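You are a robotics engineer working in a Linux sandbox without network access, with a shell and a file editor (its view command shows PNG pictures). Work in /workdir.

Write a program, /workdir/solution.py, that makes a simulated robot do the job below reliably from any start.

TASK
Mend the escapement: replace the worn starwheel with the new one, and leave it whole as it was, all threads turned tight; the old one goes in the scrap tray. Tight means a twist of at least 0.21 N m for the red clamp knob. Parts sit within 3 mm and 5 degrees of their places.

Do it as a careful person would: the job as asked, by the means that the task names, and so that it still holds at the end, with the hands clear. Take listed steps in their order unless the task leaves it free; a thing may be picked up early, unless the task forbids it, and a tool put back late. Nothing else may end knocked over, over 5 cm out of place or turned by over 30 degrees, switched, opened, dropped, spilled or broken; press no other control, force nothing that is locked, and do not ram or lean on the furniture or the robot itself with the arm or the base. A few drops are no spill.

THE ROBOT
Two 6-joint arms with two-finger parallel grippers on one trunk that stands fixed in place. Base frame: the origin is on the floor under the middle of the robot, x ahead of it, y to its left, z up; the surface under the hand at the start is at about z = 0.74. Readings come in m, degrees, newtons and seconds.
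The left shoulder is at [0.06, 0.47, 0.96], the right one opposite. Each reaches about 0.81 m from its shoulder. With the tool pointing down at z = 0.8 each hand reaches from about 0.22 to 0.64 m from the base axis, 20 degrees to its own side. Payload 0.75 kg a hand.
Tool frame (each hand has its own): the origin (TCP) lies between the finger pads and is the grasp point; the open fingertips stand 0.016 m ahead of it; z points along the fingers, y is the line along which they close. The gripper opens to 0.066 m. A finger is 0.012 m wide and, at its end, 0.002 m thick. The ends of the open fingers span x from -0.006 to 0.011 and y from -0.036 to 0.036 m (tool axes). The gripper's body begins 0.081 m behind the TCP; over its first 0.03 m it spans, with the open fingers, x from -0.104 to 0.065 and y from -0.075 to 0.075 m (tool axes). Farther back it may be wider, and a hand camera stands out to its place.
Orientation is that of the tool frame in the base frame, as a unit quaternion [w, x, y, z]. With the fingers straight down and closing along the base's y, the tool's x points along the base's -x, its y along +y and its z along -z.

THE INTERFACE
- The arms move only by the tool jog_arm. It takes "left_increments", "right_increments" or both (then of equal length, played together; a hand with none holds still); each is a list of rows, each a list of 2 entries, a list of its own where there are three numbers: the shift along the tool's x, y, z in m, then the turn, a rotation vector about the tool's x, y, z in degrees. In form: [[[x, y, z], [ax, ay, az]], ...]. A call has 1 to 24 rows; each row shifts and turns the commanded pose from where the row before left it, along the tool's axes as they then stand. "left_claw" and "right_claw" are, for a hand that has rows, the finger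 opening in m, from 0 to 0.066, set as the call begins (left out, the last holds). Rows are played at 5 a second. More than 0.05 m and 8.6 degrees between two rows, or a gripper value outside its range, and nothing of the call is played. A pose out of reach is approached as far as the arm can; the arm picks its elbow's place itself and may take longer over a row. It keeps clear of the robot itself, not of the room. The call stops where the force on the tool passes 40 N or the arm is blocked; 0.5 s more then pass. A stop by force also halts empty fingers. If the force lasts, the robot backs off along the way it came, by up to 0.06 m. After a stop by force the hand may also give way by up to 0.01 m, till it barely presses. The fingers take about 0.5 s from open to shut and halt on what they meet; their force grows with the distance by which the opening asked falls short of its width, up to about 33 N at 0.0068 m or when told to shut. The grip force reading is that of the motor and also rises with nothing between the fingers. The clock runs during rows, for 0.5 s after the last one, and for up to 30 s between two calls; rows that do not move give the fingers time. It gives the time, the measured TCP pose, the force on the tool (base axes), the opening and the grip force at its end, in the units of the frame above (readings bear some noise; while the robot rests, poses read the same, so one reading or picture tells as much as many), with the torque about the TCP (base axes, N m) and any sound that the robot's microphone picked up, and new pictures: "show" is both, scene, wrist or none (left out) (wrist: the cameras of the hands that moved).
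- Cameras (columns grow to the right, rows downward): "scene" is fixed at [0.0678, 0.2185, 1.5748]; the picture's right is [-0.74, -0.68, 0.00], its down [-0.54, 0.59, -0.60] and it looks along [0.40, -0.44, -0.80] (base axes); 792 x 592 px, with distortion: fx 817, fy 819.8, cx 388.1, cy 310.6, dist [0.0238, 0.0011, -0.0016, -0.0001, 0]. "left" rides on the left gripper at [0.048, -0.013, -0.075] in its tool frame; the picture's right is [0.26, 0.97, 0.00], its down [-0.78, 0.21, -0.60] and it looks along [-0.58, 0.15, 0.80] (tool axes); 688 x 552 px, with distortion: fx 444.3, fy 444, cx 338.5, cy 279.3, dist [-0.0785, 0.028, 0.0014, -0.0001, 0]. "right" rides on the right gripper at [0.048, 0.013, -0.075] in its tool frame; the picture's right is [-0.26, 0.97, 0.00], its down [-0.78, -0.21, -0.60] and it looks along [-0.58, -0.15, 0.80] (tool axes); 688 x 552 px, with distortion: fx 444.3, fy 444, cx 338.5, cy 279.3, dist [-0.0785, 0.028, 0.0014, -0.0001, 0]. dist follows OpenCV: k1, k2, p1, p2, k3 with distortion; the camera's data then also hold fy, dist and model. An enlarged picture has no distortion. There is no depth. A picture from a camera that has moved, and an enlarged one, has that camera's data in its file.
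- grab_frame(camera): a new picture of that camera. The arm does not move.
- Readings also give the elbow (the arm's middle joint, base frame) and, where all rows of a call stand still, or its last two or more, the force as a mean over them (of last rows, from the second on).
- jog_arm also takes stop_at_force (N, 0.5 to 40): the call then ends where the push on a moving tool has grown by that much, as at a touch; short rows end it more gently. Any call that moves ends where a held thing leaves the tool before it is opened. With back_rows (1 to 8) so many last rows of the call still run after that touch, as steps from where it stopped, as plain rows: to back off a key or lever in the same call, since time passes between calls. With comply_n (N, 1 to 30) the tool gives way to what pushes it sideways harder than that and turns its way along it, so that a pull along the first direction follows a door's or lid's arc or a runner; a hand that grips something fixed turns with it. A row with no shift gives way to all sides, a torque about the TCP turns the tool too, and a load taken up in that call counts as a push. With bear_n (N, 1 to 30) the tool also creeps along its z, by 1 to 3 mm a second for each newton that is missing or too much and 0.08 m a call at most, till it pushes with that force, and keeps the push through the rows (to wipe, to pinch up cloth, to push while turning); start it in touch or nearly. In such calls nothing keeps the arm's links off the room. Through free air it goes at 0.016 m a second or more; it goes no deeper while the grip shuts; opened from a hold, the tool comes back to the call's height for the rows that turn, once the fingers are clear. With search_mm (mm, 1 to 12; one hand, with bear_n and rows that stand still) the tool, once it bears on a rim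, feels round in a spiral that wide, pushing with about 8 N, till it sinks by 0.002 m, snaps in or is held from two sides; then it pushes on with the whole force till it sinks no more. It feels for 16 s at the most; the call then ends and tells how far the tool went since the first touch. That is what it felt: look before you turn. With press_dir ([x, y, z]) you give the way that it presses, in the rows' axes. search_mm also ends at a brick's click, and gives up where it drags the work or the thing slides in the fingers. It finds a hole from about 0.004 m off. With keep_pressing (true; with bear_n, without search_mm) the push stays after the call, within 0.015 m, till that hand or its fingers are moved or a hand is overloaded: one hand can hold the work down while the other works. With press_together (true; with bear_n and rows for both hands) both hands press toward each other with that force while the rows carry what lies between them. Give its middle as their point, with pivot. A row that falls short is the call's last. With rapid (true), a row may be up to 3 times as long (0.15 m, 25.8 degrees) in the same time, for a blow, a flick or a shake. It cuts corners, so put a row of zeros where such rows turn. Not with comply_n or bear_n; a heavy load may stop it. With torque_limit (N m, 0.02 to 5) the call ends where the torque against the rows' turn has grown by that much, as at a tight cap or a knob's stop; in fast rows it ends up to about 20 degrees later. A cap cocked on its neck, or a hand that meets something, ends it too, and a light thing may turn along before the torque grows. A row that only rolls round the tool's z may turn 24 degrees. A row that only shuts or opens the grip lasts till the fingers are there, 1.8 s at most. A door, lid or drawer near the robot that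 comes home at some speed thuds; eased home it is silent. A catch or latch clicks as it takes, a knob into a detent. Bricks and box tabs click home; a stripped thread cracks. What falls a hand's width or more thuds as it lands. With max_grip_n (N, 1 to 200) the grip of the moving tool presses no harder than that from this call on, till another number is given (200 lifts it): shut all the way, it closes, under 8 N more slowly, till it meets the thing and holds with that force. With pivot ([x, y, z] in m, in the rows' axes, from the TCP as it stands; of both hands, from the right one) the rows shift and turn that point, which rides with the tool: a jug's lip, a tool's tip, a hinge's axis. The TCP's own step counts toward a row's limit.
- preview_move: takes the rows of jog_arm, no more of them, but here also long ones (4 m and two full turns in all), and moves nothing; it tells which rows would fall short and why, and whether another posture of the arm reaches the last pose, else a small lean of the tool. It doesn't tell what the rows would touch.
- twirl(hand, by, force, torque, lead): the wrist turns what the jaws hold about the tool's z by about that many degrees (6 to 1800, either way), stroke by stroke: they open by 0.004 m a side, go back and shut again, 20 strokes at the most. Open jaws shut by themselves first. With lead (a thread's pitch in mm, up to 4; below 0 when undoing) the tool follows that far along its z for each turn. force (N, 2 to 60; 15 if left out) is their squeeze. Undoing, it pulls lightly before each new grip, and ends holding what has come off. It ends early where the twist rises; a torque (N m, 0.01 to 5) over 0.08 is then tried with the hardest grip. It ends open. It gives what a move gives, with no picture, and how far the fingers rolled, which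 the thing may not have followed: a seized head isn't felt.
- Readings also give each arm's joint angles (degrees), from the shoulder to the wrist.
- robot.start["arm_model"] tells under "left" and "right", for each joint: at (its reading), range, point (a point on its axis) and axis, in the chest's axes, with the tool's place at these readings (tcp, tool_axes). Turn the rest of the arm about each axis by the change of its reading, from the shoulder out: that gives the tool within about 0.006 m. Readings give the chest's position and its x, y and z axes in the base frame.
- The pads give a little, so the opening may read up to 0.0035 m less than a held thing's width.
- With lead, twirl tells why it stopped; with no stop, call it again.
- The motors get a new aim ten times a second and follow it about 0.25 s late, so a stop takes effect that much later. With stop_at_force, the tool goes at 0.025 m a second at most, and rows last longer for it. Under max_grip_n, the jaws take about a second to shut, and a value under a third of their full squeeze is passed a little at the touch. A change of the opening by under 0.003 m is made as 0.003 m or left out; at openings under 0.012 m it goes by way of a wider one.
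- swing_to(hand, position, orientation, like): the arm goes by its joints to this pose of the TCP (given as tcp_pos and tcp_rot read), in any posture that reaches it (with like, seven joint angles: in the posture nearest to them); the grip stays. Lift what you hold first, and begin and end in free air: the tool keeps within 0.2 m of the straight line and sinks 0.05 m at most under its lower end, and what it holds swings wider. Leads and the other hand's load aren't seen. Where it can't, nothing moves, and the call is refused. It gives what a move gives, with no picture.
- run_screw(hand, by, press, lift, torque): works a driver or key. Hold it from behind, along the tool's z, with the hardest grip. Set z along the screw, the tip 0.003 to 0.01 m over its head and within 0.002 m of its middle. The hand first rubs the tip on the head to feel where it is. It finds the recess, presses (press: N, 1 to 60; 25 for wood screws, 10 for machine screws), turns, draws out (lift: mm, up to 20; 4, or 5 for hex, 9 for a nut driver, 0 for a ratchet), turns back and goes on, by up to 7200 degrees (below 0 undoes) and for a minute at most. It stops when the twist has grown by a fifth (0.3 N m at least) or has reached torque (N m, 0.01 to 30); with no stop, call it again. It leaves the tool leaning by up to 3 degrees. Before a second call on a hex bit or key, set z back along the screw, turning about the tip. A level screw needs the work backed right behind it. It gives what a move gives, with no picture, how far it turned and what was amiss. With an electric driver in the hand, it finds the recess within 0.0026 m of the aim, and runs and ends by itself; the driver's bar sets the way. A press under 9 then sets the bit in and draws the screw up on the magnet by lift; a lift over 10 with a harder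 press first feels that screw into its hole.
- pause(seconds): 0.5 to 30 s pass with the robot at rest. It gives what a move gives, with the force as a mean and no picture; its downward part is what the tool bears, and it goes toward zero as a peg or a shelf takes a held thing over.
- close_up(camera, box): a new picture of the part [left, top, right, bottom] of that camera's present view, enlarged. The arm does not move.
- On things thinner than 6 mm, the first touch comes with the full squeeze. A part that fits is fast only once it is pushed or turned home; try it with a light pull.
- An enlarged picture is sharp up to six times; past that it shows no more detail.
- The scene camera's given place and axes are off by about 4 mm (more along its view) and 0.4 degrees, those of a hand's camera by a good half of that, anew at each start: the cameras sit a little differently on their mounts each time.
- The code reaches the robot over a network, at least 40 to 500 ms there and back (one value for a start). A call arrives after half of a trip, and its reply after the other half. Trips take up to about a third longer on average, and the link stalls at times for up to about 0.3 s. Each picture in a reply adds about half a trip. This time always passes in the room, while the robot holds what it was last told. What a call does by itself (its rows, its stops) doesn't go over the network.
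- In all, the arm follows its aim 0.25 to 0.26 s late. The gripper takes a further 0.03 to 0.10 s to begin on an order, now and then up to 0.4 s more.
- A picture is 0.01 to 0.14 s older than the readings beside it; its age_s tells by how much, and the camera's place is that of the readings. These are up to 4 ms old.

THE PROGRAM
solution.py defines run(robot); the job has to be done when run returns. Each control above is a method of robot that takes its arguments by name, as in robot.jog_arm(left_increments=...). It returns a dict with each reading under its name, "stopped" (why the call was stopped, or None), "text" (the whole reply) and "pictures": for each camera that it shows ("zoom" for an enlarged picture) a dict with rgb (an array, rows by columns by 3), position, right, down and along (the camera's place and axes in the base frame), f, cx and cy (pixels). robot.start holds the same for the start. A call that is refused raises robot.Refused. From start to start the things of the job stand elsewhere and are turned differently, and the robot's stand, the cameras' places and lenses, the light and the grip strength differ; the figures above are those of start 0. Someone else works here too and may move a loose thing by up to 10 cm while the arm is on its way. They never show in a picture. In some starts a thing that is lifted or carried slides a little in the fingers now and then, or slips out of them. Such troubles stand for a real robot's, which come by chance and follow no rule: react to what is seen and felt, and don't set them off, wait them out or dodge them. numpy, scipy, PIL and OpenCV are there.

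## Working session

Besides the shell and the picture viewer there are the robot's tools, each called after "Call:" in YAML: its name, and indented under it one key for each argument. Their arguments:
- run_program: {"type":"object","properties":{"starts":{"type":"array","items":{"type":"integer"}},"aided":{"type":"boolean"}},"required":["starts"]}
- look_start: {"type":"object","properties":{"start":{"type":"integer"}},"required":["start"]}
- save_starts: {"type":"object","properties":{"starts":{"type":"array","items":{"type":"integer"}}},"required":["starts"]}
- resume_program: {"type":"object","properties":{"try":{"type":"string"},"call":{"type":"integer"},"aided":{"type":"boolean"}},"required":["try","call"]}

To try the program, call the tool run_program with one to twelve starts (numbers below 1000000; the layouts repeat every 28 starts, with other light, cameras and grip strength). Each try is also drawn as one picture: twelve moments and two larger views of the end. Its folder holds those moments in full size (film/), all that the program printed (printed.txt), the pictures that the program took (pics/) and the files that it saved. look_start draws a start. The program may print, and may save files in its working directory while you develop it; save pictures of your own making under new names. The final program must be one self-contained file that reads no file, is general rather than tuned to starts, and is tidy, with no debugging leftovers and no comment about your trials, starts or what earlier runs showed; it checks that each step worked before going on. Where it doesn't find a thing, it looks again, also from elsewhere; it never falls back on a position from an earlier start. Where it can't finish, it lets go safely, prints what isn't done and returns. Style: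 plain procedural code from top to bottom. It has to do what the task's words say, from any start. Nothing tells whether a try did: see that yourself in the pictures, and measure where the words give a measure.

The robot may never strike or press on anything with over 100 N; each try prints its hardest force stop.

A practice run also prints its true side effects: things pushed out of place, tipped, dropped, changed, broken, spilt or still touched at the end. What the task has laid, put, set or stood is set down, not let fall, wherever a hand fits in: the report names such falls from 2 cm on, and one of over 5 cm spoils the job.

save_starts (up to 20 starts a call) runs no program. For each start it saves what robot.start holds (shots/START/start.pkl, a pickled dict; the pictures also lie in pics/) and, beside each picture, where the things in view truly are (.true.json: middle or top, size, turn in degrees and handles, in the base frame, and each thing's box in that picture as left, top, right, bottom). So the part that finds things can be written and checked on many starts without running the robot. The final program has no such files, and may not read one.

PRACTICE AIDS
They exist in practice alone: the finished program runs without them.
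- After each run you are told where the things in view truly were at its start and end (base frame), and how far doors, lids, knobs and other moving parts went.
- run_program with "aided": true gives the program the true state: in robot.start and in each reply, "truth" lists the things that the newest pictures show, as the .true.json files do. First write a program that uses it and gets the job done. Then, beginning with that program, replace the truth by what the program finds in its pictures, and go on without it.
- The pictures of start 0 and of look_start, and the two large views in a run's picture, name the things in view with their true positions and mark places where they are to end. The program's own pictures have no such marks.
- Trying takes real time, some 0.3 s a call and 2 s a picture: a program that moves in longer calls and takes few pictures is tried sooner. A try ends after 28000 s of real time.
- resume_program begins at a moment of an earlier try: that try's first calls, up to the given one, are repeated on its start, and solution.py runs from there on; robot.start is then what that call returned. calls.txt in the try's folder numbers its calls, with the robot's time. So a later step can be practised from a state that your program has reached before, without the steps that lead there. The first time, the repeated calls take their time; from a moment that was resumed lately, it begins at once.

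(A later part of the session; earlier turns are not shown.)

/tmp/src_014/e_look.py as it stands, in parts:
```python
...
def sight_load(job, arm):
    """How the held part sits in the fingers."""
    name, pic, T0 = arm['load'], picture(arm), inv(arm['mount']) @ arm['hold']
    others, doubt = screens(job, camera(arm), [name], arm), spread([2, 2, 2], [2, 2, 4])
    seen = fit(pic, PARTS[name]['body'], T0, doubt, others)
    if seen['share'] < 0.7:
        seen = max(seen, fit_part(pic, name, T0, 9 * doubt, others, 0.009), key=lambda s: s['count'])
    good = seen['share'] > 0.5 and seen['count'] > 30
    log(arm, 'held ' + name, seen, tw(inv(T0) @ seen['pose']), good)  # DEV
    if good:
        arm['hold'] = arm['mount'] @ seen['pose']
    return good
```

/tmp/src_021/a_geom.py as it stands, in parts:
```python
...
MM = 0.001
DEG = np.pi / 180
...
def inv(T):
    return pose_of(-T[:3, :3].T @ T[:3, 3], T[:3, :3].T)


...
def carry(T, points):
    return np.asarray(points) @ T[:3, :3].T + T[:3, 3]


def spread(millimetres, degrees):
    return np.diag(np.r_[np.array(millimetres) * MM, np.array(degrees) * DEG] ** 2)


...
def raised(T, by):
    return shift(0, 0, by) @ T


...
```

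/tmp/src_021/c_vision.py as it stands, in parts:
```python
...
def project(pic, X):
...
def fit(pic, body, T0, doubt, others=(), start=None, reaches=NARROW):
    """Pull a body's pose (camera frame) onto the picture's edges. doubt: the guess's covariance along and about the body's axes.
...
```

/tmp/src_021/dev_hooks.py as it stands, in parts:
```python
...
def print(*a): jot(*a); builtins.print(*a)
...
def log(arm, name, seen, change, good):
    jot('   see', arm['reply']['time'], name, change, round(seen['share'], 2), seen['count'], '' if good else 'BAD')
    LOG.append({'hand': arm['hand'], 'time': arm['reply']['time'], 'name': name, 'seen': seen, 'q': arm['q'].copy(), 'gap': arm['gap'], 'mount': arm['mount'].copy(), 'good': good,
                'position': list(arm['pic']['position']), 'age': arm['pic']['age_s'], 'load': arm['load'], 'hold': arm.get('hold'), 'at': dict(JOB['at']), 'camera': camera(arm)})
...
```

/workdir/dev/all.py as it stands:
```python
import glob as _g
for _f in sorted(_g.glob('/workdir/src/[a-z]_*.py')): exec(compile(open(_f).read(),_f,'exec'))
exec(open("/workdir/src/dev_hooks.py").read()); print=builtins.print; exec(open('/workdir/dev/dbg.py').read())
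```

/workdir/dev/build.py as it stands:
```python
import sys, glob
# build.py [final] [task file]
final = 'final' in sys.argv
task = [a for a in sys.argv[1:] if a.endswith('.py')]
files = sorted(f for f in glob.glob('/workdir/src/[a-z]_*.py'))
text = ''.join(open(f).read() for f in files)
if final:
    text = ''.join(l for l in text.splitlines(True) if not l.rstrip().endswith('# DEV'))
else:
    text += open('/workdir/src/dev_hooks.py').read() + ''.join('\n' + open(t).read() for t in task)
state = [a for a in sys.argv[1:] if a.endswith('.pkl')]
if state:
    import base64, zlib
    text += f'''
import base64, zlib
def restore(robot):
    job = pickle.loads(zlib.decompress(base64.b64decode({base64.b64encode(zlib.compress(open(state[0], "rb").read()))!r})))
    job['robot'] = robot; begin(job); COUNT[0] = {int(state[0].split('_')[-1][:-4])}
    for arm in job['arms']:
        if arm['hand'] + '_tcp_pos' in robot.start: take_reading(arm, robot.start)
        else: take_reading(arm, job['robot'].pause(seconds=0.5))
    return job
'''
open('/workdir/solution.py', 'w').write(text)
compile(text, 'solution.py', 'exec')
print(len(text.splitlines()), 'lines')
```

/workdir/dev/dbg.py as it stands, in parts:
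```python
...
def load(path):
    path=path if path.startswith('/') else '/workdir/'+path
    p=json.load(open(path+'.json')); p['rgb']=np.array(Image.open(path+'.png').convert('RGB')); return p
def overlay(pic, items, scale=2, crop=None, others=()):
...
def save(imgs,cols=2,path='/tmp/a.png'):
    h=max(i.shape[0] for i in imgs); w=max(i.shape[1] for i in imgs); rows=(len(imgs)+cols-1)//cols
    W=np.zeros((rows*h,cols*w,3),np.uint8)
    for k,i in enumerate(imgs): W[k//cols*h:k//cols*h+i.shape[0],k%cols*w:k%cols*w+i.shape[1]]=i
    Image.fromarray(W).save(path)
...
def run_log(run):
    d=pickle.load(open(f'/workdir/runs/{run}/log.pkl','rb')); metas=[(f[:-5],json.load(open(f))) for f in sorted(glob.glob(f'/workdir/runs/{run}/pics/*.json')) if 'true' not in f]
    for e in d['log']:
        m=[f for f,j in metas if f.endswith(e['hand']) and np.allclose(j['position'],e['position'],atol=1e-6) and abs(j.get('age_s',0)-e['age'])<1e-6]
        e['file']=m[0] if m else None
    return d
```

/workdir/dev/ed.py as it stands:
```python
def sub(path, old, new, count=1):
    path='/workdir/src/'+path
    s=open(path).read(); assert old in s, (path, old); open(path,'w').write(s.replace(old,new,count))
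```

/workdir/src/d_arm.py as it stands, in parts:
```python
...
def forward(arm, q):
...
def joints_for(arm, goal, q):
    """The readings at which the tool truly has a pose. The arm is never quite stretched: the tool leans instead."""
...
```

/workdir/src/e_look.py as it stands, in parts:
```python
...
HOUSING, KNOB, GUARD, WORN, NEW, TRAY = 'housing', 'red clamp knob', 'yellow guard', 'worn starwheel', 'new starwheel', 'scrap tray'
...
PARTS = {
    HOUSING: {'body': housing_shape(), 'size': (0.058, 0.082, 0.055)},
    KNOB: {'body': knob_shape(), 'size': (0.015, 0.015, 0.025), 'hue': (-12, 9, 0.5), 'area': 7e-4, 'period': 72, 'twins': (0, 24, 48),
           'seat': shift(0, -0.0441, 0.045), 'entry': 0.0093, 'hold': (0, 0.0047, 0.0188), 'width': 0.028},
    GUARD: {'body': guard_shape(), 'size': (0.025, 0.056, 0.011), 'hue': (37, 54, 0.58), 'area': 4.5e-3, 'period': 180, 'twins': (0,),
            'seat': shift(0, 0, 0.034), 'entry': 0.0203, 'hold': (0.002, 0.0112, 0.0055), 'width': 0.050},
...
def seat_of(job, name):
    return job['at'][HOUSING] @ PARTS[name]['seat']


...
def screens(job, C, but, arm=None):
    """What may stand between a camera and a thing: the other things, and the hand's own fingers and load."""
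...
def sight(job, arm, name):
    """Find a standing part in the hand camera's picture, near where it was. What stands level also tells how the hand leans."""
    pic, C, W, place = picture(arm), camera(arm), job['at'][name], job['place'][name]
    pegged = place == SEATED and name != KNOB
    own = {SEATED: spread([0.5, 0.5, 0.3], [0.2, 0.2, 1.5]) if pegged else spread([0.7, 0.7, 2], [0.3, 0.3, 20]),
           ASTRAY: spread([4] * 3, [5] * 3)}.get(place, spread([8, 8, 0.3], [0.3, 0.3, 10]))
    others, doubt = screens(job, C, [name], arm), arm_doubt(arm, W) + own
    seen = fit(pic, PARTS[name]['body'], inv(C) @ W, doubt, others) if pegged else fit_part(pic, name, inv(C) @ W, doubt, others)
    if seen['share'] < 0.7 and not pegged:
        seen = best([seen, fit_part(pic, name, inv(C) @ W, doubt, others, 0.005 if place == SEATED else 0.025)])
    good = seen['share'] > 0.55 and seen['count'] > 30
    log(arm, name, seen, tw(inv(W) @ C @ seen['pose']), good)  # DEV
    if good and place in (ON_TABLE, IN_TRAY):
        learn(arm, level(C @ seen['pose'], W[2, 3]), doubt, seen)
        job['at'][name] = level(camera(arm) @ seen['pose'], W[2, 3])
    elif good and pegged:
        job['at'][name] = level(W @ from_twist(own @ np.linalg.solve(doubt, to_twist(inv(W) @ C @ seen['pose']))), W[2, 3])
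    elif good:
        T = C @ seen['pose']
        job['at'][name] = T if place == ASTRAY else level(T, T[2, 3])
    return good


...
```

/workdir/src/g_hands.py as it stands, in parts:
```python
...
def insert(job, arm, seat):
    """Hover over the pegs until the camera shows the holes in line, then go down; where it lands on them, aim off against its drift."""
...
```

```bash
cd /workdir; awk '/===== yellow guard held/{c++} c==2{print} /yellow guard in call/{if(c==2) exit}' runs/022_start34/notes.txt | cut -c1-170; awk '/===== red clamp knob held/{c++} c==2{print} /knob in call/{if(c==2) exit}' runs/022_start30/notes.txt | cut -c1-170
```

```text
===== yellow guard held call 194 housing:445,23,740,0 scrap:524,-188,740,101 red:330,10,740,16 worn:528,-184,744,-18 new:445,23,766,91
   see 365.0 housing [-1.07  0.41 -0.27  0.19  0.11 -0.31] 0.64 101 
   see 365.0 held yellow guard [ 0.02 -0.06 -0.13  0.03 -0.01 -0.04] 0.91 134 
      miss [-0.25 -1.08  4.54] [-0.25 -0.27  0.06]
      miss [ 2.24 -1.31  1.94] [-0.53 -0.22  0.14]
      miss [-1.89  2.53 -0.07] [ 0.22  0.37 -0.14]
      miss [-0.48  0.63 -2.  ] [0.12 0.18 0.21]
   see 373.6 housing [-0.08  0.19 -0.07  0.05 -0.06 -0.06] 0.67 108 
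   see 373.6 held yellow guard [-0.    0.05  0.09  0.08 -0.04  0.02] 0.94 138 
   hover [ 0.97 24.14] [ 0.58 -0.75 24.14 -0.16 -0.21 -0.03]
      miss [ 1.2  -1.49  0.98] [-0.34 -0.31 -0.01]
      miss [0.09 0.1  1.04] [ 0.03  0.11 -0.26]
   see 379.0 housing [-0.02 -0.    0.1   0.04  0.    0.01] 0.7 112 
   see 379.0 held yellow guard [ 0.01  0.01  0.02  0.02 -0.01  0.  ] 0.93 136 
   hover [ 0.25 22.99] [-0.05  0.05 22.99 -0.04 -0.1   0.26]
      down 21.3 [-0.79  1.23 19.72  0.14  0.03  0.27] [-2.8, 3.8, -2.1]
      down 18.3 [-0.7   0.48 20.92  0.02  0.07  0.19] [-2.7, 2.3, 0.0]
      down 15.3 [ 0.92 -0.86 18.57 -0.12 -0.29 -0.17] [-6.2, 8.7, 1.0]
      down 12.3 [-0.29  0.75  9.52  0.08 -0.02  0.28] [0.8, -2.1, -1.5]
      down 9.3 [-0.18  0.64  9.41  0.04 -0.05  0.08] [0.4, -1.1, 0.2]
      down 6.3 [ 0.67 -0.53  8.38 -0.21 -0.25  0.57] [1.2, -0.2, 0.0]
      down 3.3 [ 0.45 -0.09  5.39 -0.14 -0.19  0.38] [0.7, -1.7, -0.4]
      down 0.3 [ 0.67 -0.22  3.08 -0.27 -0.27  0.4 ] [-0.2, -1.1, 0.6]
      down -2.7 [ 0.55 -0.24  2.79 -0.32 -0.19  0.34] [-4.4, 5.1, 3.8]
   see 397.7 housing [ 0.07 -0.1   0.01 -0.2   0.    0.11] 0.76 153 
   see 397.7 held yellow guard [-0.04 -0.32  0.26 -3.04  0.13 -0.07] 0.99 139 
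   stopped [ 0.43 -0.59  2.93 -3.16 -0.06  0.15]
      miss [-0.06  0.17 -2.68] [-0.07  0.09 -0.13]
      miss [ 1.07 -0.26  3.58] [-0.1  -0.23 -0.03]
      miss [-0.75  1.06 -1.55] [0.33 0.24 0.05]
      miss [-0.34 -0.15  3.6 ] [-0.13  0.03 -0.35]
   see 409.2 housing [ 0.34 -0.62 -0.13 -0.09 -0.06 -0.  ] 0.79 125 
   see 409.2 held yellow guard [ 0.02 -0.02 -0.07 -0.1  -0.05 -0.02] 0.92 135 
   hover [ 0.75 20.76] [-0.33  1.11 20.76  0.14 -0.01  0.33]
      miss [ 0.32 -0.64  0.03] [-0.12 -0.11 -0.17]
      miss [-1.29  0.96 -2.3 ] [ 0.31  0.36 -0.14]
      miss [-0.4   0.48 -2.65] [0.04 0.   0.02]
      miss [ 1.23 -1.15  3.3 ] [-0.3  -0.28  0.08]
   see 417.9 housing [-0.2   0.17  0.24  0.02  0.01 -0.  ] 0.75 134 
   see 417.9 held yellow guard [-0.   -0.03  0.03 -0.23 -0.    0.01] 0.93 137 
   hover [ 1.42 21.2 ] [-1.31  1.37 21.2   0.01  0.24 -0.07]
      miss [-0.09  0.97 -2.34] [ 0.16  0.17 -0.15]
      miss [-0.17 -0.13  2.42] [-0.04 -0.09  0.06]
      miss [0.43 0.14 3.34] [-0.05  0.02  0.28]
      miss [-1.1   1.49 -7.61] [0.37 0.34 0.09]
   see 426.4 housing [ 0.15 -0.04 -0.39  0.03 -0.05 -0.01] 0.62 98 
   see 426.4 held yellow guard [ 0.03 -0.01 -0.02 -0.03 -0.11 -0.02] 0.93 137 
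   hover [ 3.07 32.64] [ 1.66 -1.8  32.64 -0.6  -0.56  0.22]
      miss [ 0.41 -0.61  1.24] [-0.01 -0.04 -0.22]
      miss [-0.21  0.12 -2.75] [ 0.06 -0.02  0.35]
      miss [-0.81  0.93 -1.94] [ 0.15  0.08 -0.15]
      miss [ 0.19  0.41 -2.85] [0.1  0.01 0.2 ]
   see 435.1 housing [ 0.15  0.11  0.03  0.03 -0.04 -0.01] 0.67 104 
   see 435.1 held yellow guard [-0.01 -0.    0.02  0.    0.05  0.01] 0.93 137 
   hover [ 2.   30.26] [ 0.99 -1.   30.26 -0.38 -0.27  0.15]
      down 21.3 [ 0.13  0.05 22.32  0.04 -0.05 -0.01] [-7.2, 6.8, -0.6]
      down 18.3 [ 0.55 -0.27 17.6  -0.1  -0.16 -0.04] [7.1, -8.8, -1.7]
      down 15.3 [ 1.42 -1.47 20.05 -0.4  -0.4   0.06] [3.0, -4.5, -2.7]
   see 442.8 housing [-0.22 -0.03  0.15  0.04  0.01 -0.  ] 0.78 113 
   see 442.8 held yellow guard [ 0.    0.04  0.12  0.01 -0.06  0.03] 0.93 139 
   stopped [ 1.64 -1.35 20.02 -0.42 -0.47  0.09]
      miss [-0.15  0.28 -1.21] [ 0.11 -0.04 -0.02]
   see 448.1 housing [ 0.2   0.03 -0.02  0.02 -0.04 -0.02] 0.69 108 
   see 448.1 held yellow guard [ 0.01 -0.01 -0.01  0.   -0.01 -0.01] 0.9 133 
   hover [ 0.45 25.91] [-1.46  0.91 25.91 -0.12  0.07  0.03]
      down 21.3 [-1.04  1.78 20.71  0.03 -0.07  0.19] [-0.3, -0.4, -0.2]
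      down 18.3 [-1.44  1.04 19.9  -0.14 -0.07  0.25] [-6.0, 7.8, -0.8]
      down 15.3 [-0.66  0.57 11.06 -0.18 -0.38  0.33] [7.5, -10.1, 2.6]
      down 12.3 [-0.83  0.84 14.69 -0.2  -0.12  0.16] [-5.8, 6.8, 0.0]
      down 9.3 [-0.72  0.88 10.7  -0.08 -0.15  0.21] [-6.7, 7.9, -1.4]
      down 6.3 [-0.71  0.44  6.48 -0.28 -0.16 -0.1 ] [-2.4, 5.1, -1.2]
      down 3.3 [-0.49  0.57  3.58 -0.23 -0.25 -0.04] [-0.8, 1.3, -2.3]
      down 0.3 [-0.28  0.56  2.27 -0.28 -0.3  -0.03] [-4.2, 5.8, -1.2]
      down -2.7 [-0.61  0.45  0.38 -0.33 -0.22  0.18] [-3.0, 2.5, 0.1]
      down -5.7 [ 0.21 -0.28  0.07 -0.4  -0.27 -0.1 ] [-5.0, 3.9, 5.3]
   see 468.3 housing [-0.19  0.17 -0.02 -0.1   0.1   0.12] 0.65 130 
   see 468.3 held yellow guard [-0.05 -0.    0.02  0.23  0.24  0.  ] 0.98 133 
   stopped [ 0.3  -0.51  0.1  -0.07 -0.12 -0.22]
===== yellow guard in call 257 housing:445,23,740,0 scrap:524,-188,740,101 red:330,10,740,16 worn:528,-184,744,-18 new:445,23,766,91
===== red clamp knob held call 260 housing:439,-84,740,0 scrap:496,-326,740,51 worn:498,-325,744,-23 new:439,-84,766,-180 yellow:439,-84,774,1
   see 466.3 housing [-0.73  0.68  0.67 -0.04  0.27 -0.07] 0.99 282 
   see 466.3 held red clamp knob [-0.1   0.09  0.01  0.19  0.21  0.02] 0.83 91 
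      miss [-0.73 -1.43 -0.08] [-0.22  0.09  0.24]
      miss [ 0.76 -0.07 -0.08] [-0.1  -0.03  0.24]
      miss [0.9  0.63 0.57] [ 0.14 -0.11 -0.11]
      miss [0.5  0.26 0.78] [ 0.1   0.05 -0.18]
   see 473.9 housing [-0.15 -0.1  -0.13 -0.06  0.05  0.05] 0.98 269 
   see 473.9 held red clamp knob [-0.12  0.02  0.07  0.06  0.2   0.11] 0.83 91 
   hover [ 0.45 12.68] [-0.43 -0.13 12.68  0.33  0.58  0.24]
      down 10.3 [ 0.86  2.38 10.25  0.73  0.54  0.12] [0.3, 0.7, 0.7]
      down 7.3 [1.34 2.39 9.05 0.9  0.22 0.16] [2.9, 3.7, 9.4]
      down 4.3 [1.46 2.4  9.06 0.93 0.19 0.16] [1.5, 3.1, 8.9]
   see 480.2 housing [ 0.08 -0.09 -0.04  0.01  0.03 -0.06] 0.98 268 
   see 480.2 held red clamp knob [-0.03 -0.02  0.01 -0.09  0.11  0.05] 0.85 93 
   stopped [1.38 2.49 9.12 0.84 0.24 0.27]
      miss [0.79 0.08 0.34] [ 0.1  -0.07 -0.03]
      miss [ 0.13 -1.52 -0.75] [-0.32 -0.01 -0.19]
      miss [ 0.26 -0.24 -0.81] [-0.09 -0.14 -0.26]
   see 488.0 housing [-0.35  0.06 -0.01 -0.03  0.04  0.05] 0.98 272 
   see 488.0 held red clamp knob [ 0.05 -0.03 -0.06 -0.1   0.03 -0.15] 0.84 92 
   hover [ 0.12 14.03] [-0.86 -1.45 14.03  0.29  0.91  0.05]
      down 10.3 [-0.68 -0.6  10.09  0.31  0.75  0.09] [1.3, 1.0, 1.7]
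      down 7.3 [-0.78 -0.53  7.58  0.28  0.78  0.3 ] [0.1, 0.2, 1.7]
      down 4.3 [-0.42 -0.53  6.28  0.35  0.7   0.28] [1.8, 2.1, 8.4]
      down 1.3 [-0.3  -0.53  6.28  0.38  0.66  0.37] [-0.8, -1.3, 11.7]
   see 496.3 housing [ 0.26 -0.32  0.07 -0.03 -0.02  0.03] 0.97 262 
   see 496.3 held red clamp knob [-0.1   0.05  0.06  0.05  0.03  0.13] 0.81 88 
   stopped [-0.77 -0.18  6.14  0.45  0.72  0.48]
===== red clamp knob in call 284 housing:439,-84,740,0 scrap:496,-326,740,51 worn:498,-325,744,-23 new:439,-84,766,-180 yellow:439,-84,774,1
```

```bash
cd /workdir; cat > /tmp/c3.py <<'E'
exec(open('/workdir/dev/all.py').read())
import sys
run,hand,t0,t1=sys.argv[1],sys.argv[2],float(sys.argv[3]),float(sys.argv[4])
d=pickle.load(open(f'/workdir/runs/{run}/log.pkl','rb'))
arm=[a for a in d['state']['arms'] if a['hand']==hand][0]; arm['error']=np.zeros(9)
print(arm['band'].T/DEG)
last=None
for c in d['calls']:
    if c['hand']!=hand or c['aim'] is None: continue
    qa=joints_for(arm,c['aim'],c['q'])
    if t0<c['time']<t1: print(c['time'],'daim',(qa-last[0])[:5]/DEG,'dq',(c['q']-last[1])[:5]/DEG,'aim-q',(qa-c['q'])[:5]/DEG)
    last=qa,c['q']
print(c['q']/DEG)
E
python /tmp/c3.py 022_start34 left 364 445
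```

```text
[[-0.12  0.19 -0.27  0.12  0.12 -0.24]
 [ 0.18  0.68  0.37  0.03  0.24  0.05]]
364.1 daim [  9.53  36.33 -65.26  -0.23  30.54] dq [  9.39  35.24 -66.51  -0.3   31.87] aim-q [ 0.2  -0.07  0.61 -0.04 -0.69]
365.0 daim [-0. -0.  0. -0. -0.] dq [ 0.    0.13 -0.3   0.    0.15] aim-q [ 0.2  -0.2   0.9  -0.04 -0.84]
367.5 daim [ 0.15 -1.43  1.77  0.32 -2.11] dq [ 0.11  0.25  1.76  0.3  -2.38] aim-q [ 0.25 -1.88  0.91 -0.02 -0.57]
369.2 daim [ 0.1  -0.48  0.15 -0.22  0.18] dq [ 0.25 -0.63  0.74 -0.22  0.07] aim-q [ 0.1  -1.73  0.31 -0.02 -0.46]
371.0 daim [-0.31  1.82 -0.83  0.18 -0.18] dq [-0.08  0.86 -2.09  0.01  0.28] aim-q [-0.13 -0.77  1.57  0.15 -0.92]
372.7 daim [-0.06 -1.85  0.87  0.09 -0.19] dq [-0.04 -0.85  1.31  0.09 -0.26] aim-q [-0.15 -1.77  1.14  0.15 -0.84]
373.6 daim [-0. -0.  0.  0. -0.] dq [ 0.01 -0.02  0.49  0.   -0.55] aim-q [-0.16 -1.74  0.64  0.14 -0.29]
376.3 daim [0.14 0.54 0.3  0.02 0.19] dq [-0.04 -0.08  0.32  0.09  0.47] aim-q [ 0.02 -1.12  0.63  0.08 -0.57]
378.1 daim [ 0.    0.63 -0.02 -0.07 -0.42] dq [ 0.04  0.02 -0.02 -0.09 -0.54] aim-q [-0.02 -0.51  0.63  0.1  -0.44]
379.0 daim [-0. -0.  0.  0. -0.] dq [-0.01  0.02  0.01 -0.    0.  ] aim-q [-0.02 -0.53  0.62  0.1  -0.45]
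381.7 daim [ 0.01  0.26 -0.02  0.06 -0.03] dq [-0.01 -0.02  0.67 -0.   -0.43] aim-q [ 0.   -0.25 -0.06  0.16 -0.05]
383.4 daim [ 0.    0.19  0.2  -0.   -0.39] dq [ 0.    0.08 -0.38  0.1   0.24] aim-q [ 0.   -0.14  0.52  0.06 -0.68]
385.4 daim [-0.    0.2   0.19 -0.12 -0.57] dq [ 0.03  0.47 -0.48 -0.19 -0.32] aim-q [-0.03 -0.41  1.2   0.12 -0.92]
387.5 daim [-0.15  0.21  0.31  0.12 -0.38] dq [-0.04  0.3   1.16  0.09 -1.14] aim-q [-0.14 -0.5   0.35  0.16 -0.16]
389.2 daim [ 0.15  0.21  0.02 -0.   -0.19] dq [-0.   -0.    0.02 -0.   -0.07] aim-q [ 0.01 -0.29  0.35  0.16 -0.29]
391.1 daim [ 0.    0.22  0.15 -0.   -0.55] dq [ 0.01  0.18 -0.15  0.   -0.34] aim-q [ 0.01 -0.25  0.64  0.16 -0.49]
393.0 daim [ 0.    0.22  0.14 -0.   -0.36] dq [-0.01  0.17  0.25 -0.   -0.32] aim-q [ 0.01 -0.19  0.53  0.16 -0.53]
394.9 daim [ 0.    0.23  0.12 -0.   -0.35] dq [-0.02  0.04  0.37  0.03 -0.56] aim-q [ 0.03 -0.    0.28  0.14 -0.32]
396.8 daim [ 0.    0.24  0.11 -0.   -0.16] dq [-0.02  0.    0.05  0.09 -0.05] aim-q [ 0.06  0.23  0.35  0.04 -0.44]
397.7 daim [-0. -0.  0.  0. -0.] dq [ 0.    0.03 -0.04 -0.    0.03] aim-q [ 0.06  0.2   0.39  0.04 -0.47]
399.4 daim [-0.05 -1.38  0.5  -0.01 -0.14] dq [-0.01  0.12 -0.28 -0.    0.28] aim-q [ 0.01 -1.3   1.17  0.04 -0.88]
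401.4 daim [-0.01 -1.97 -1.56 -0.    3.04] dq [ 0.1  -1.37 -0.2   0.    1.98] aim-q [-0.09 -1.91 -0.19  0.04  0.17]
403.0 daim [ 0.85  5.04 -7.38 -1.97  6.02] dq [ 0.65  3.66 -8.87 -2.02  7.2 ] aim-q [ 0.12 -0.53  1.3   0.08 -1.01]
405.0 daim [-0.3  -0.64  0.17  0.13 -0.21] dq [-0.02  0.14  0.93  0.23 -0.85] aim-q [-0.17 -1.3   0.54 -0.02 -0.37]
406.7 daim [ 0.13 -0.64 -0.09 -0.09  0.05] dq [-0.02 -0.26 -0.48 -0.11  0.11] aim-q [-0.01 -1.68  0.92  0.   -0.42]
408.4 daim [0.   1.29 0.   0.02 0.08] dq [-0.01  0.57 -0.13 -0.1   0.07] aim-q [-0.01 -0.96  1.06  0.13 -0.41]
409.2 daim [ 0.  0. -0.  0.  0.] dq [ 0.01 -0.    0.01  0.    0.01] aim-q [-0.01 -0.95  1.05  0.12 -0.42]
411.9 daim [ 0.01 -0.94 -0.64  0.02  0.36] dq [-0.01 -0.15 -0.38  0.1   0.59] aim-q [ 0.01 -1.75  0.79  0.05 -0.65]
413.6 daim [-0.    1.16 -0.02 -0.03 -0.11] dq [ 0.01 -0.08 -0.3  -0.1  -0.25] aim-q [ 0.   -0.51  1.08  0.11 -0.51]
415.3 daim [0.   0.03 0.03 0.03 0.1 ] dq [ 0.    0.32 -0.69  0.1   0.8 ] aim-q [-0.   -0.8   1.8   0.04 -1.21]
417.0 daim [-0.   -1.18  0.19 -0.03 -0.12] dq [ 0.02 -0.18  1.52  0.01 -0.89] aim-q [-0.02 -1.8   0.47 -0.   -0.44]
417.9 daim [ 0.  0. -0. -0.  0.] dq [-0.   -0.03 -0.02 -0.    0.  ] aim-q [-0.02 -1.77  0.49  0.   -0.44]
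420.3 daim [ 0.2   1.46 -0.83 -0.17  0.58] dq [ 0.11  0.25 -1.55 -0.2   0.93] aim-q [ 0.07 -0.56  1.22  0.03 -0.79]
422.1 daim [-0.31  0.02  0.07  0.03 -0.02] dq [-0.1   0.38  0.17  0.07 -0.23] aim-q [-0.14 -0.93  1.12 -0.01 -0.57]
423.7 daim [ 0.28 -1.17  0.02 -0.02  0.01] dq [ 0.1  -0.22  0.61 -0.1  -0.47] aim-q [ 0.05 -1.88  0.53  0.07 -0.09]
425.5 daim [-0.28 -0.01 -0.07  0.05  0.1 ] dq [-0.04 -0.3  -1.51  0.02  1.29] aim-q [-0.19 -1.59  1.97  0.1  -1.28]
426.4 daim [-0. -0.  0.  0. -0.] dq [-0.02  0.12 -0.31 -0.01 -0.03] aim-q [-0.17 -1.71  2.28  0.11 -1.25]
429.0 daim [ 0.12  1.41 -0.35  0.02  0.15] dq [-0.02  0.07  1.73  0.09 -0.94] aim-q [-0.03 -0.37  0.21  0.04 -0.17]
430.7 daim [-0.    0.05 -0.08 -0.05  0.07] dq [-0.    0.22 -1.2  -0.    0.89] aim-q [-0.02 -0.54  1.33 -0.   -0.98]
432.4 daim [-0.    0.01  0.04 -0.01 -0.06] dq [ 0.    0.43 -0.71  0.    0.16] aim-q [-0.03 -0.96  2.08 -0.02 -1.21]
434.2 daim [-0.   -1.17  0.15 -0.01 -0.11] dq [ 0.04 -0.53  0.89  0.01 -0.28] aim-q [-0.07 -1.59  1.33 -0.04 -1.04]
435.1 daim [ 0. -0.  0. -0. -0.] dq [-0.03 -0.   -0.6  -0.11  0.2 ] aim-q [-0.04 -1.59  1.93  0.07 -1.24]
438.3 daim [ 0.02  1.17  0.52 -0.07 -0.62] dq [ 0.04  0.53  0.48 -0.09 -0.55] aim-q [-0.06 -0.95  1.97  0.09 -1.31]
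440.2 daim [ 0.   -0.95  0.29  0.03 -0.44] dq [-0.01  0.12  0.65 -0.   -0.95] aim-q [-0.04 -2.03  1.62  0.11 -0.8 ]
441.9 daim [-0.    0.15  0.27 -0.   -0.42] dq [ 0.01 -0.09 -0.29  0.    0.01] aim-q [-0.05 -1.78  2.18  0.11 -1.23]
442.8 daim [0. 0. 0. 0. 0.] dq [0. 0. 0. 0. 0.] aim-q [-0.05 -1.78  2.18  0.11 -1.23]
444.6 daim [ 0.    0.58 -1.06 -0.09  0.45] dq [ 0.   -0.18 -0.75 -0.    0.48] aim-q [-0.05 -1.02  1.88  0.03 -1.25]
[ 37.61 -25.68 128.17  -0.9   74.36 -11.9 ]
```

```bash
cd /workdir; cat > /tmp/c4.py <<'E'
exec(open('/workdir/dev/all.py').read())
from multiprocessing import Pool
def one(run):
    d=run_log(run); out=[]
    for e in d['log']:
        if e['name']==HOUSING and e['good'] and e['file'] and e['seen']['count']>150:
            at=e['at']; job={'at':at}
            near=lambda n: n in at and np.linalg.norm((at[n]-seat_of(job,n))[:3,3])<.004
            pic=load(e['file']); C=at[HOUSING]@inv(e['seen']['pose'])
            arm={'gap':e['gap'],'mount':e['mount'],'load':e['load'],'hold':e['hold']}
            D=spread([0.6,0.6,0.5],[.3,.3,1.5])
            if not near(WORN) and not near(NEW) and not near(GUARD):
                s=fit(pic,PARTS[NEW]['body'],inv(C)@seat_of(job,NEW),D,screens(job,C,[NEW],arm)); out.append(('empty',s['share'],s['count']))
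            if near(NEW) and not e['load']:
                for dz in (0,2,4,13):
                    s=fit(pic,PARTS[NEW]['body'],inv(C)@raised(at[NEW],-dz*MM),D,screens(job,C,[NEW],arm)); out.append((f'dz{dz}'+('g' if near(GUARD) else ''),s['share'],s['count']))
    return out
runs=[r.split('/')[-1] for r in sorted(glob.glob('/workdir/runs/022*'))]
with Pool(4) as p: R=sum(p.map(one,runs),[])
for k in sorted({r[0] for r in R}):
    v=np.array([r[1:] for r in R if r[0]==k and r[2]>30])
    print(k,sum(r[0]==k for r in R),len(v),np.percentile(v[:,0],[0,5,25,50,75,95,100]) if len(v) else '')
E
OMP_NUM_THREADS=1 python /tmp/c4.py
```

```text
dz0 25 14 [0.55 0.58 0.66 0.74 0.8  0.92 0.98]
dz0g 137 114 [0.69 0.75 0.81 0.85 0.89 0.94 0.97]
dz13 25 0 
dz13g 137 0 
dz2 25 14 [0.6  0.6  0.69 0.72 0.79 0.9  0.94]
dz2g 137 113 [0.53 0.65 0.74 0.8  0.86 0.92 0.94]
dz4 25 11 [0.44 0.48 0.56 0.72 0.76 0.82 0.84]
dz4g 137 96 [0.31 0.35 0.44 0.54 0.65 0.76 0.88]
empty 40 1 [0.75 0.75 0.75 0.75 0.75 0.75 0.75]
```

```bash
cd /workdir; cat > /tmp/c5.py <<'E'
exec(open('/workdir/dev/all.py').read())
import sys
ims=[]
for a in sys.argv[1:]:
    run,t,name=a.split(':'); d=run_log(run)
    e=[e for e in d['log'] if abs(e['time']-float(t))<.06 and name in e['name']][0]
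    pic=load(e['file']); n=e['name'].replace('held ',''); T=e['seen']['pose']
    u,v=project(pic,carry(T,[[0,0,0.01]]))[0]; u=int(np.clip(u,125,688-125)); v=int(np.clip(v,125,552-125))
    job={'at':e['at']}; arm={'gap':e['gap'],'mount':e['mount'],'load':e['load'],'hold':e['hold']}
    ims.append(overlay(pic,[(PARTS[n]['body'],T)],2,(u-125,v-125,u+125,v+125),screens(job,e['camera'],[n],arm)))
save(ims,3)
E
python /tmp/c5.py 022_start31:260.8:new 022_start29:248.2:worn 022_start37:362.3:new 022_start31:207.0:worn 022_start30:327.0:new 022_start31:312.7:new
```

```text
(no output)
```

View /tmp/a.png

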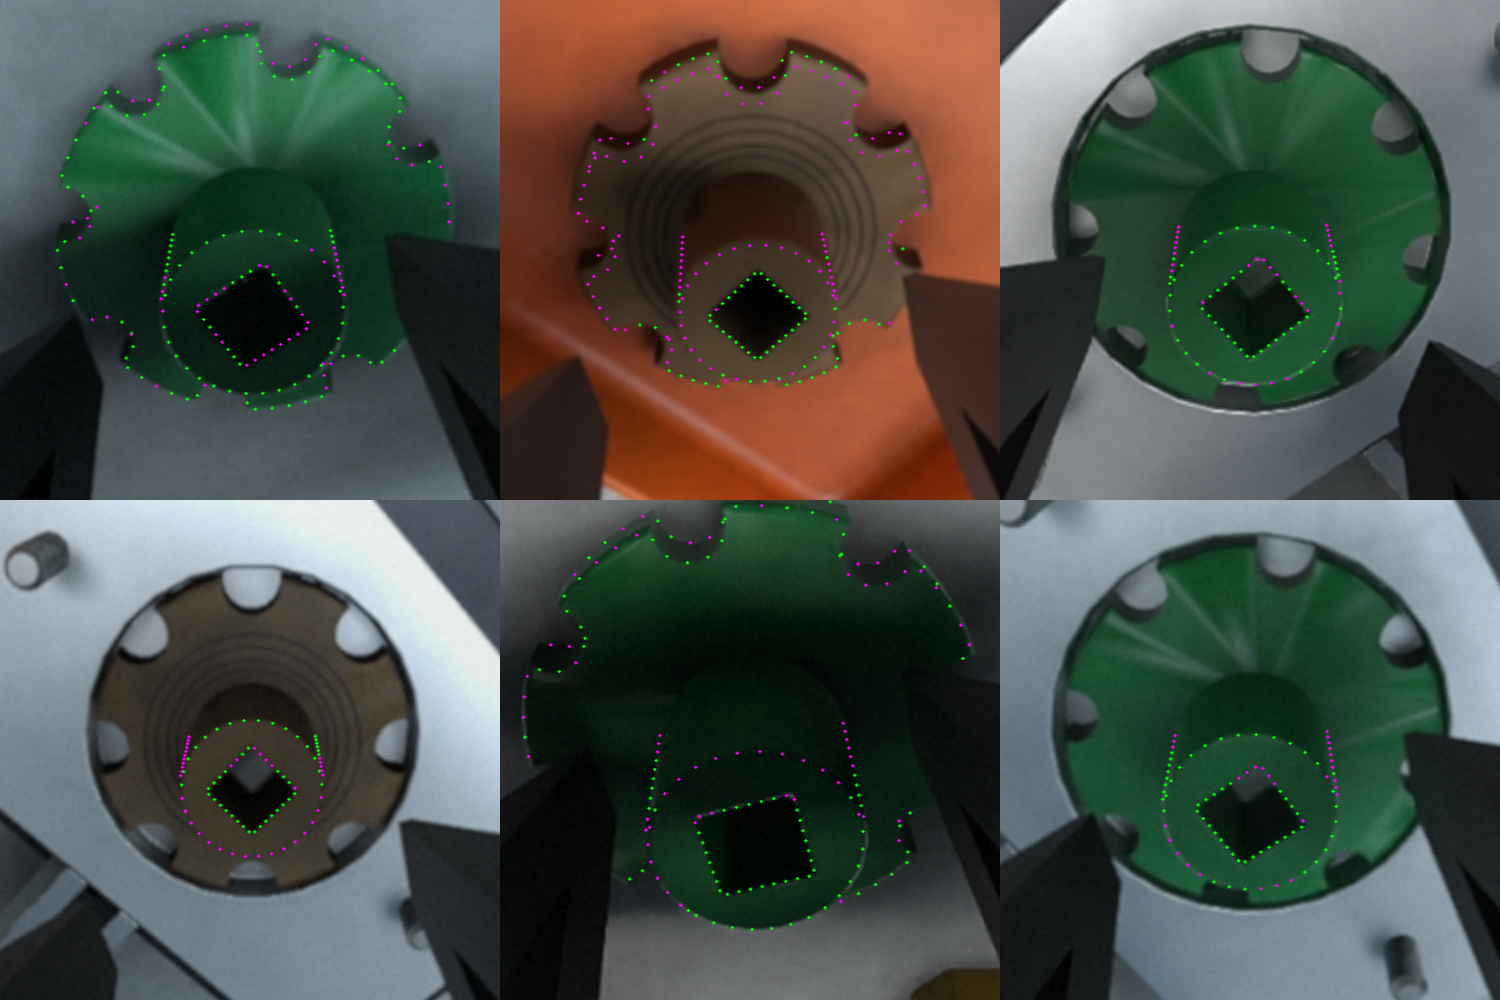

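```bash
cd /workdir; python - <<'E'
import sys; sys.path.insert(0,'/workdir/dev')
from ed import sub
sub('e_look.py',"good = seen['share'] > 0.55 and seen['count'] > 30","good = seen['share'] > 0.5 and seen['count'] > 30")
E
python /tmp/c3.py 022_start36 left 23 40; cat > /tmp/c6.py <<'E'
exec(open('/workdir/dev/all.py').read())
# how much does the tool still move during a picture call that follows a move, against elbow angle
rows=[]
for run in sorted(glob.glob('/workdir/runs/02[12]*')):
    d=pickle.load(open(run+'/log.pkl','rb'))
    for hand in ('left','right'):
        arm=[a for a in d['state']['arms'] if a['hand']==hand][0]; arm['error']=np.zeros(9)
        cs=[c for c in d['calls'] if c['hand']==hand]
        for a,b in zip(cs,cs[1:]):
            if a['aim'] is not None and b['aim'] is not None and np.allclose(a['aim'],b['aim'],atol=1e-7) and abs(a['gap']-b['gap'])<.001:
                rows.append((a['q'][2]/DEG,a['q'][1]/DEG,np.linalg.norm((forward(arm,a['q'])[0]-forward(arm,b['q'])[0])[:3,3])/MM,int(run.split('start')[-1])))
R=np.array(rows)
for lo,hi in ((0,22),(22,26),(26,30),(30,35),(35,45),(45,60),(60,140)):
    m=(R[:,0]>=lo)&(R[:,0]<hi)
    if m.sum(): print(lo,hi,m.sum(),np.percentile(R[m,2],[50,75,90,97,100]))
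E
python /tmp/c6.py
```

```text
[[-0.99  0.63 -0.49 -0.03  0.33 -2.08]
 [ 0.11  0.67  0.17  0.05  0.09  0.05]]
23.7 daim [-0. -0.  0. -0. -0.] dq [-0.    0.42 -0.78 -0.    0.41] aim-q [ 0.21 -0.9   1.65 -0.03 -0.99]
25.7 daim [-0.36 -1.46  4.75  0.51 -4.8 ] dq [-0.1  -0.15  4.36  0.5  -4.62] aim-q [-0.05 -2.21  2.05 -0.02 -1.17]
26.5 daim [ 0.  0. -0. -0.  0.] dq [ 0.   -0.02  0.01  0.   -0.04] aim-q [-0.05 -2.19  2.04 -0.02 -1.13]
29.3 daim [ 0.33 -0.01  2.12 -0.4  -2.33] dq [ 0.07 -0.16  3.1  -0.41 -3.06] aim-q [ 0.21 -2.04  1.05 -0.   -0.41]
30.1 daim [ 0.  0. -0. -0.  0.] dq [-0.   -0.05  0.08  0.   -0.06] aim-q [ 0.21 -1.99  0.97 -0.   -0.35]
32.3 daim [-0.31  3.17  1.36  0.25 -2.6 ] dq [-0.01  1.47  1.52  0.09 -2.46] aim-q [-0.09 -0.29  0.82  0.15 -0.49]
33.9 daim [-0.02 -1.85 -0.69  0.05  0.38] dq [-0.03 -0.28 -0.71 -0.01  0.38] aim-q [-0.08 -1.86  0.84  0.22 -0.49]
35.5 daim [ 0.14  1.81  0.53  0.05 -0.32] dq [ 0.02  0.19  0.42  0.11 -0.17] aim-q [ 0.04 -0.24  0.95  0.16 -0.65]
37.4 daim [-0.   -0.87 -0.47 -0.09  0.11] dq [-0.01  0.08 -0.99 -0.    0.52] aim-q [ 0.05 -1.18  1.48  0.08 -1.05]
38.2 daim [ 0. -0.  0. -0. -0.] dq [ 0.   -0.   -0.19  0.    0.11] aim-q [ 0.05 -1.18  1.66  0.08 -1.17]
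[ 36.56 -23.65 125.57  -2.34  76.64 -14.5 ]
26 30 9 [0.41 0.47 1.59 3.01 3.62]
30 35 25 [0.3  0.5  0.83 2.58 3.57]
35 45 109 [0.3  0.55 1.09 1.49 2.3 ]
45 60 428 [0.25 0.55 1.04 1.6  2.79]
60 140 629 [0.33 0.64 1.05 1.55 3.66]
```

```bash
cd /workdir; python dev/build.py
```

```text
1439 lines
```

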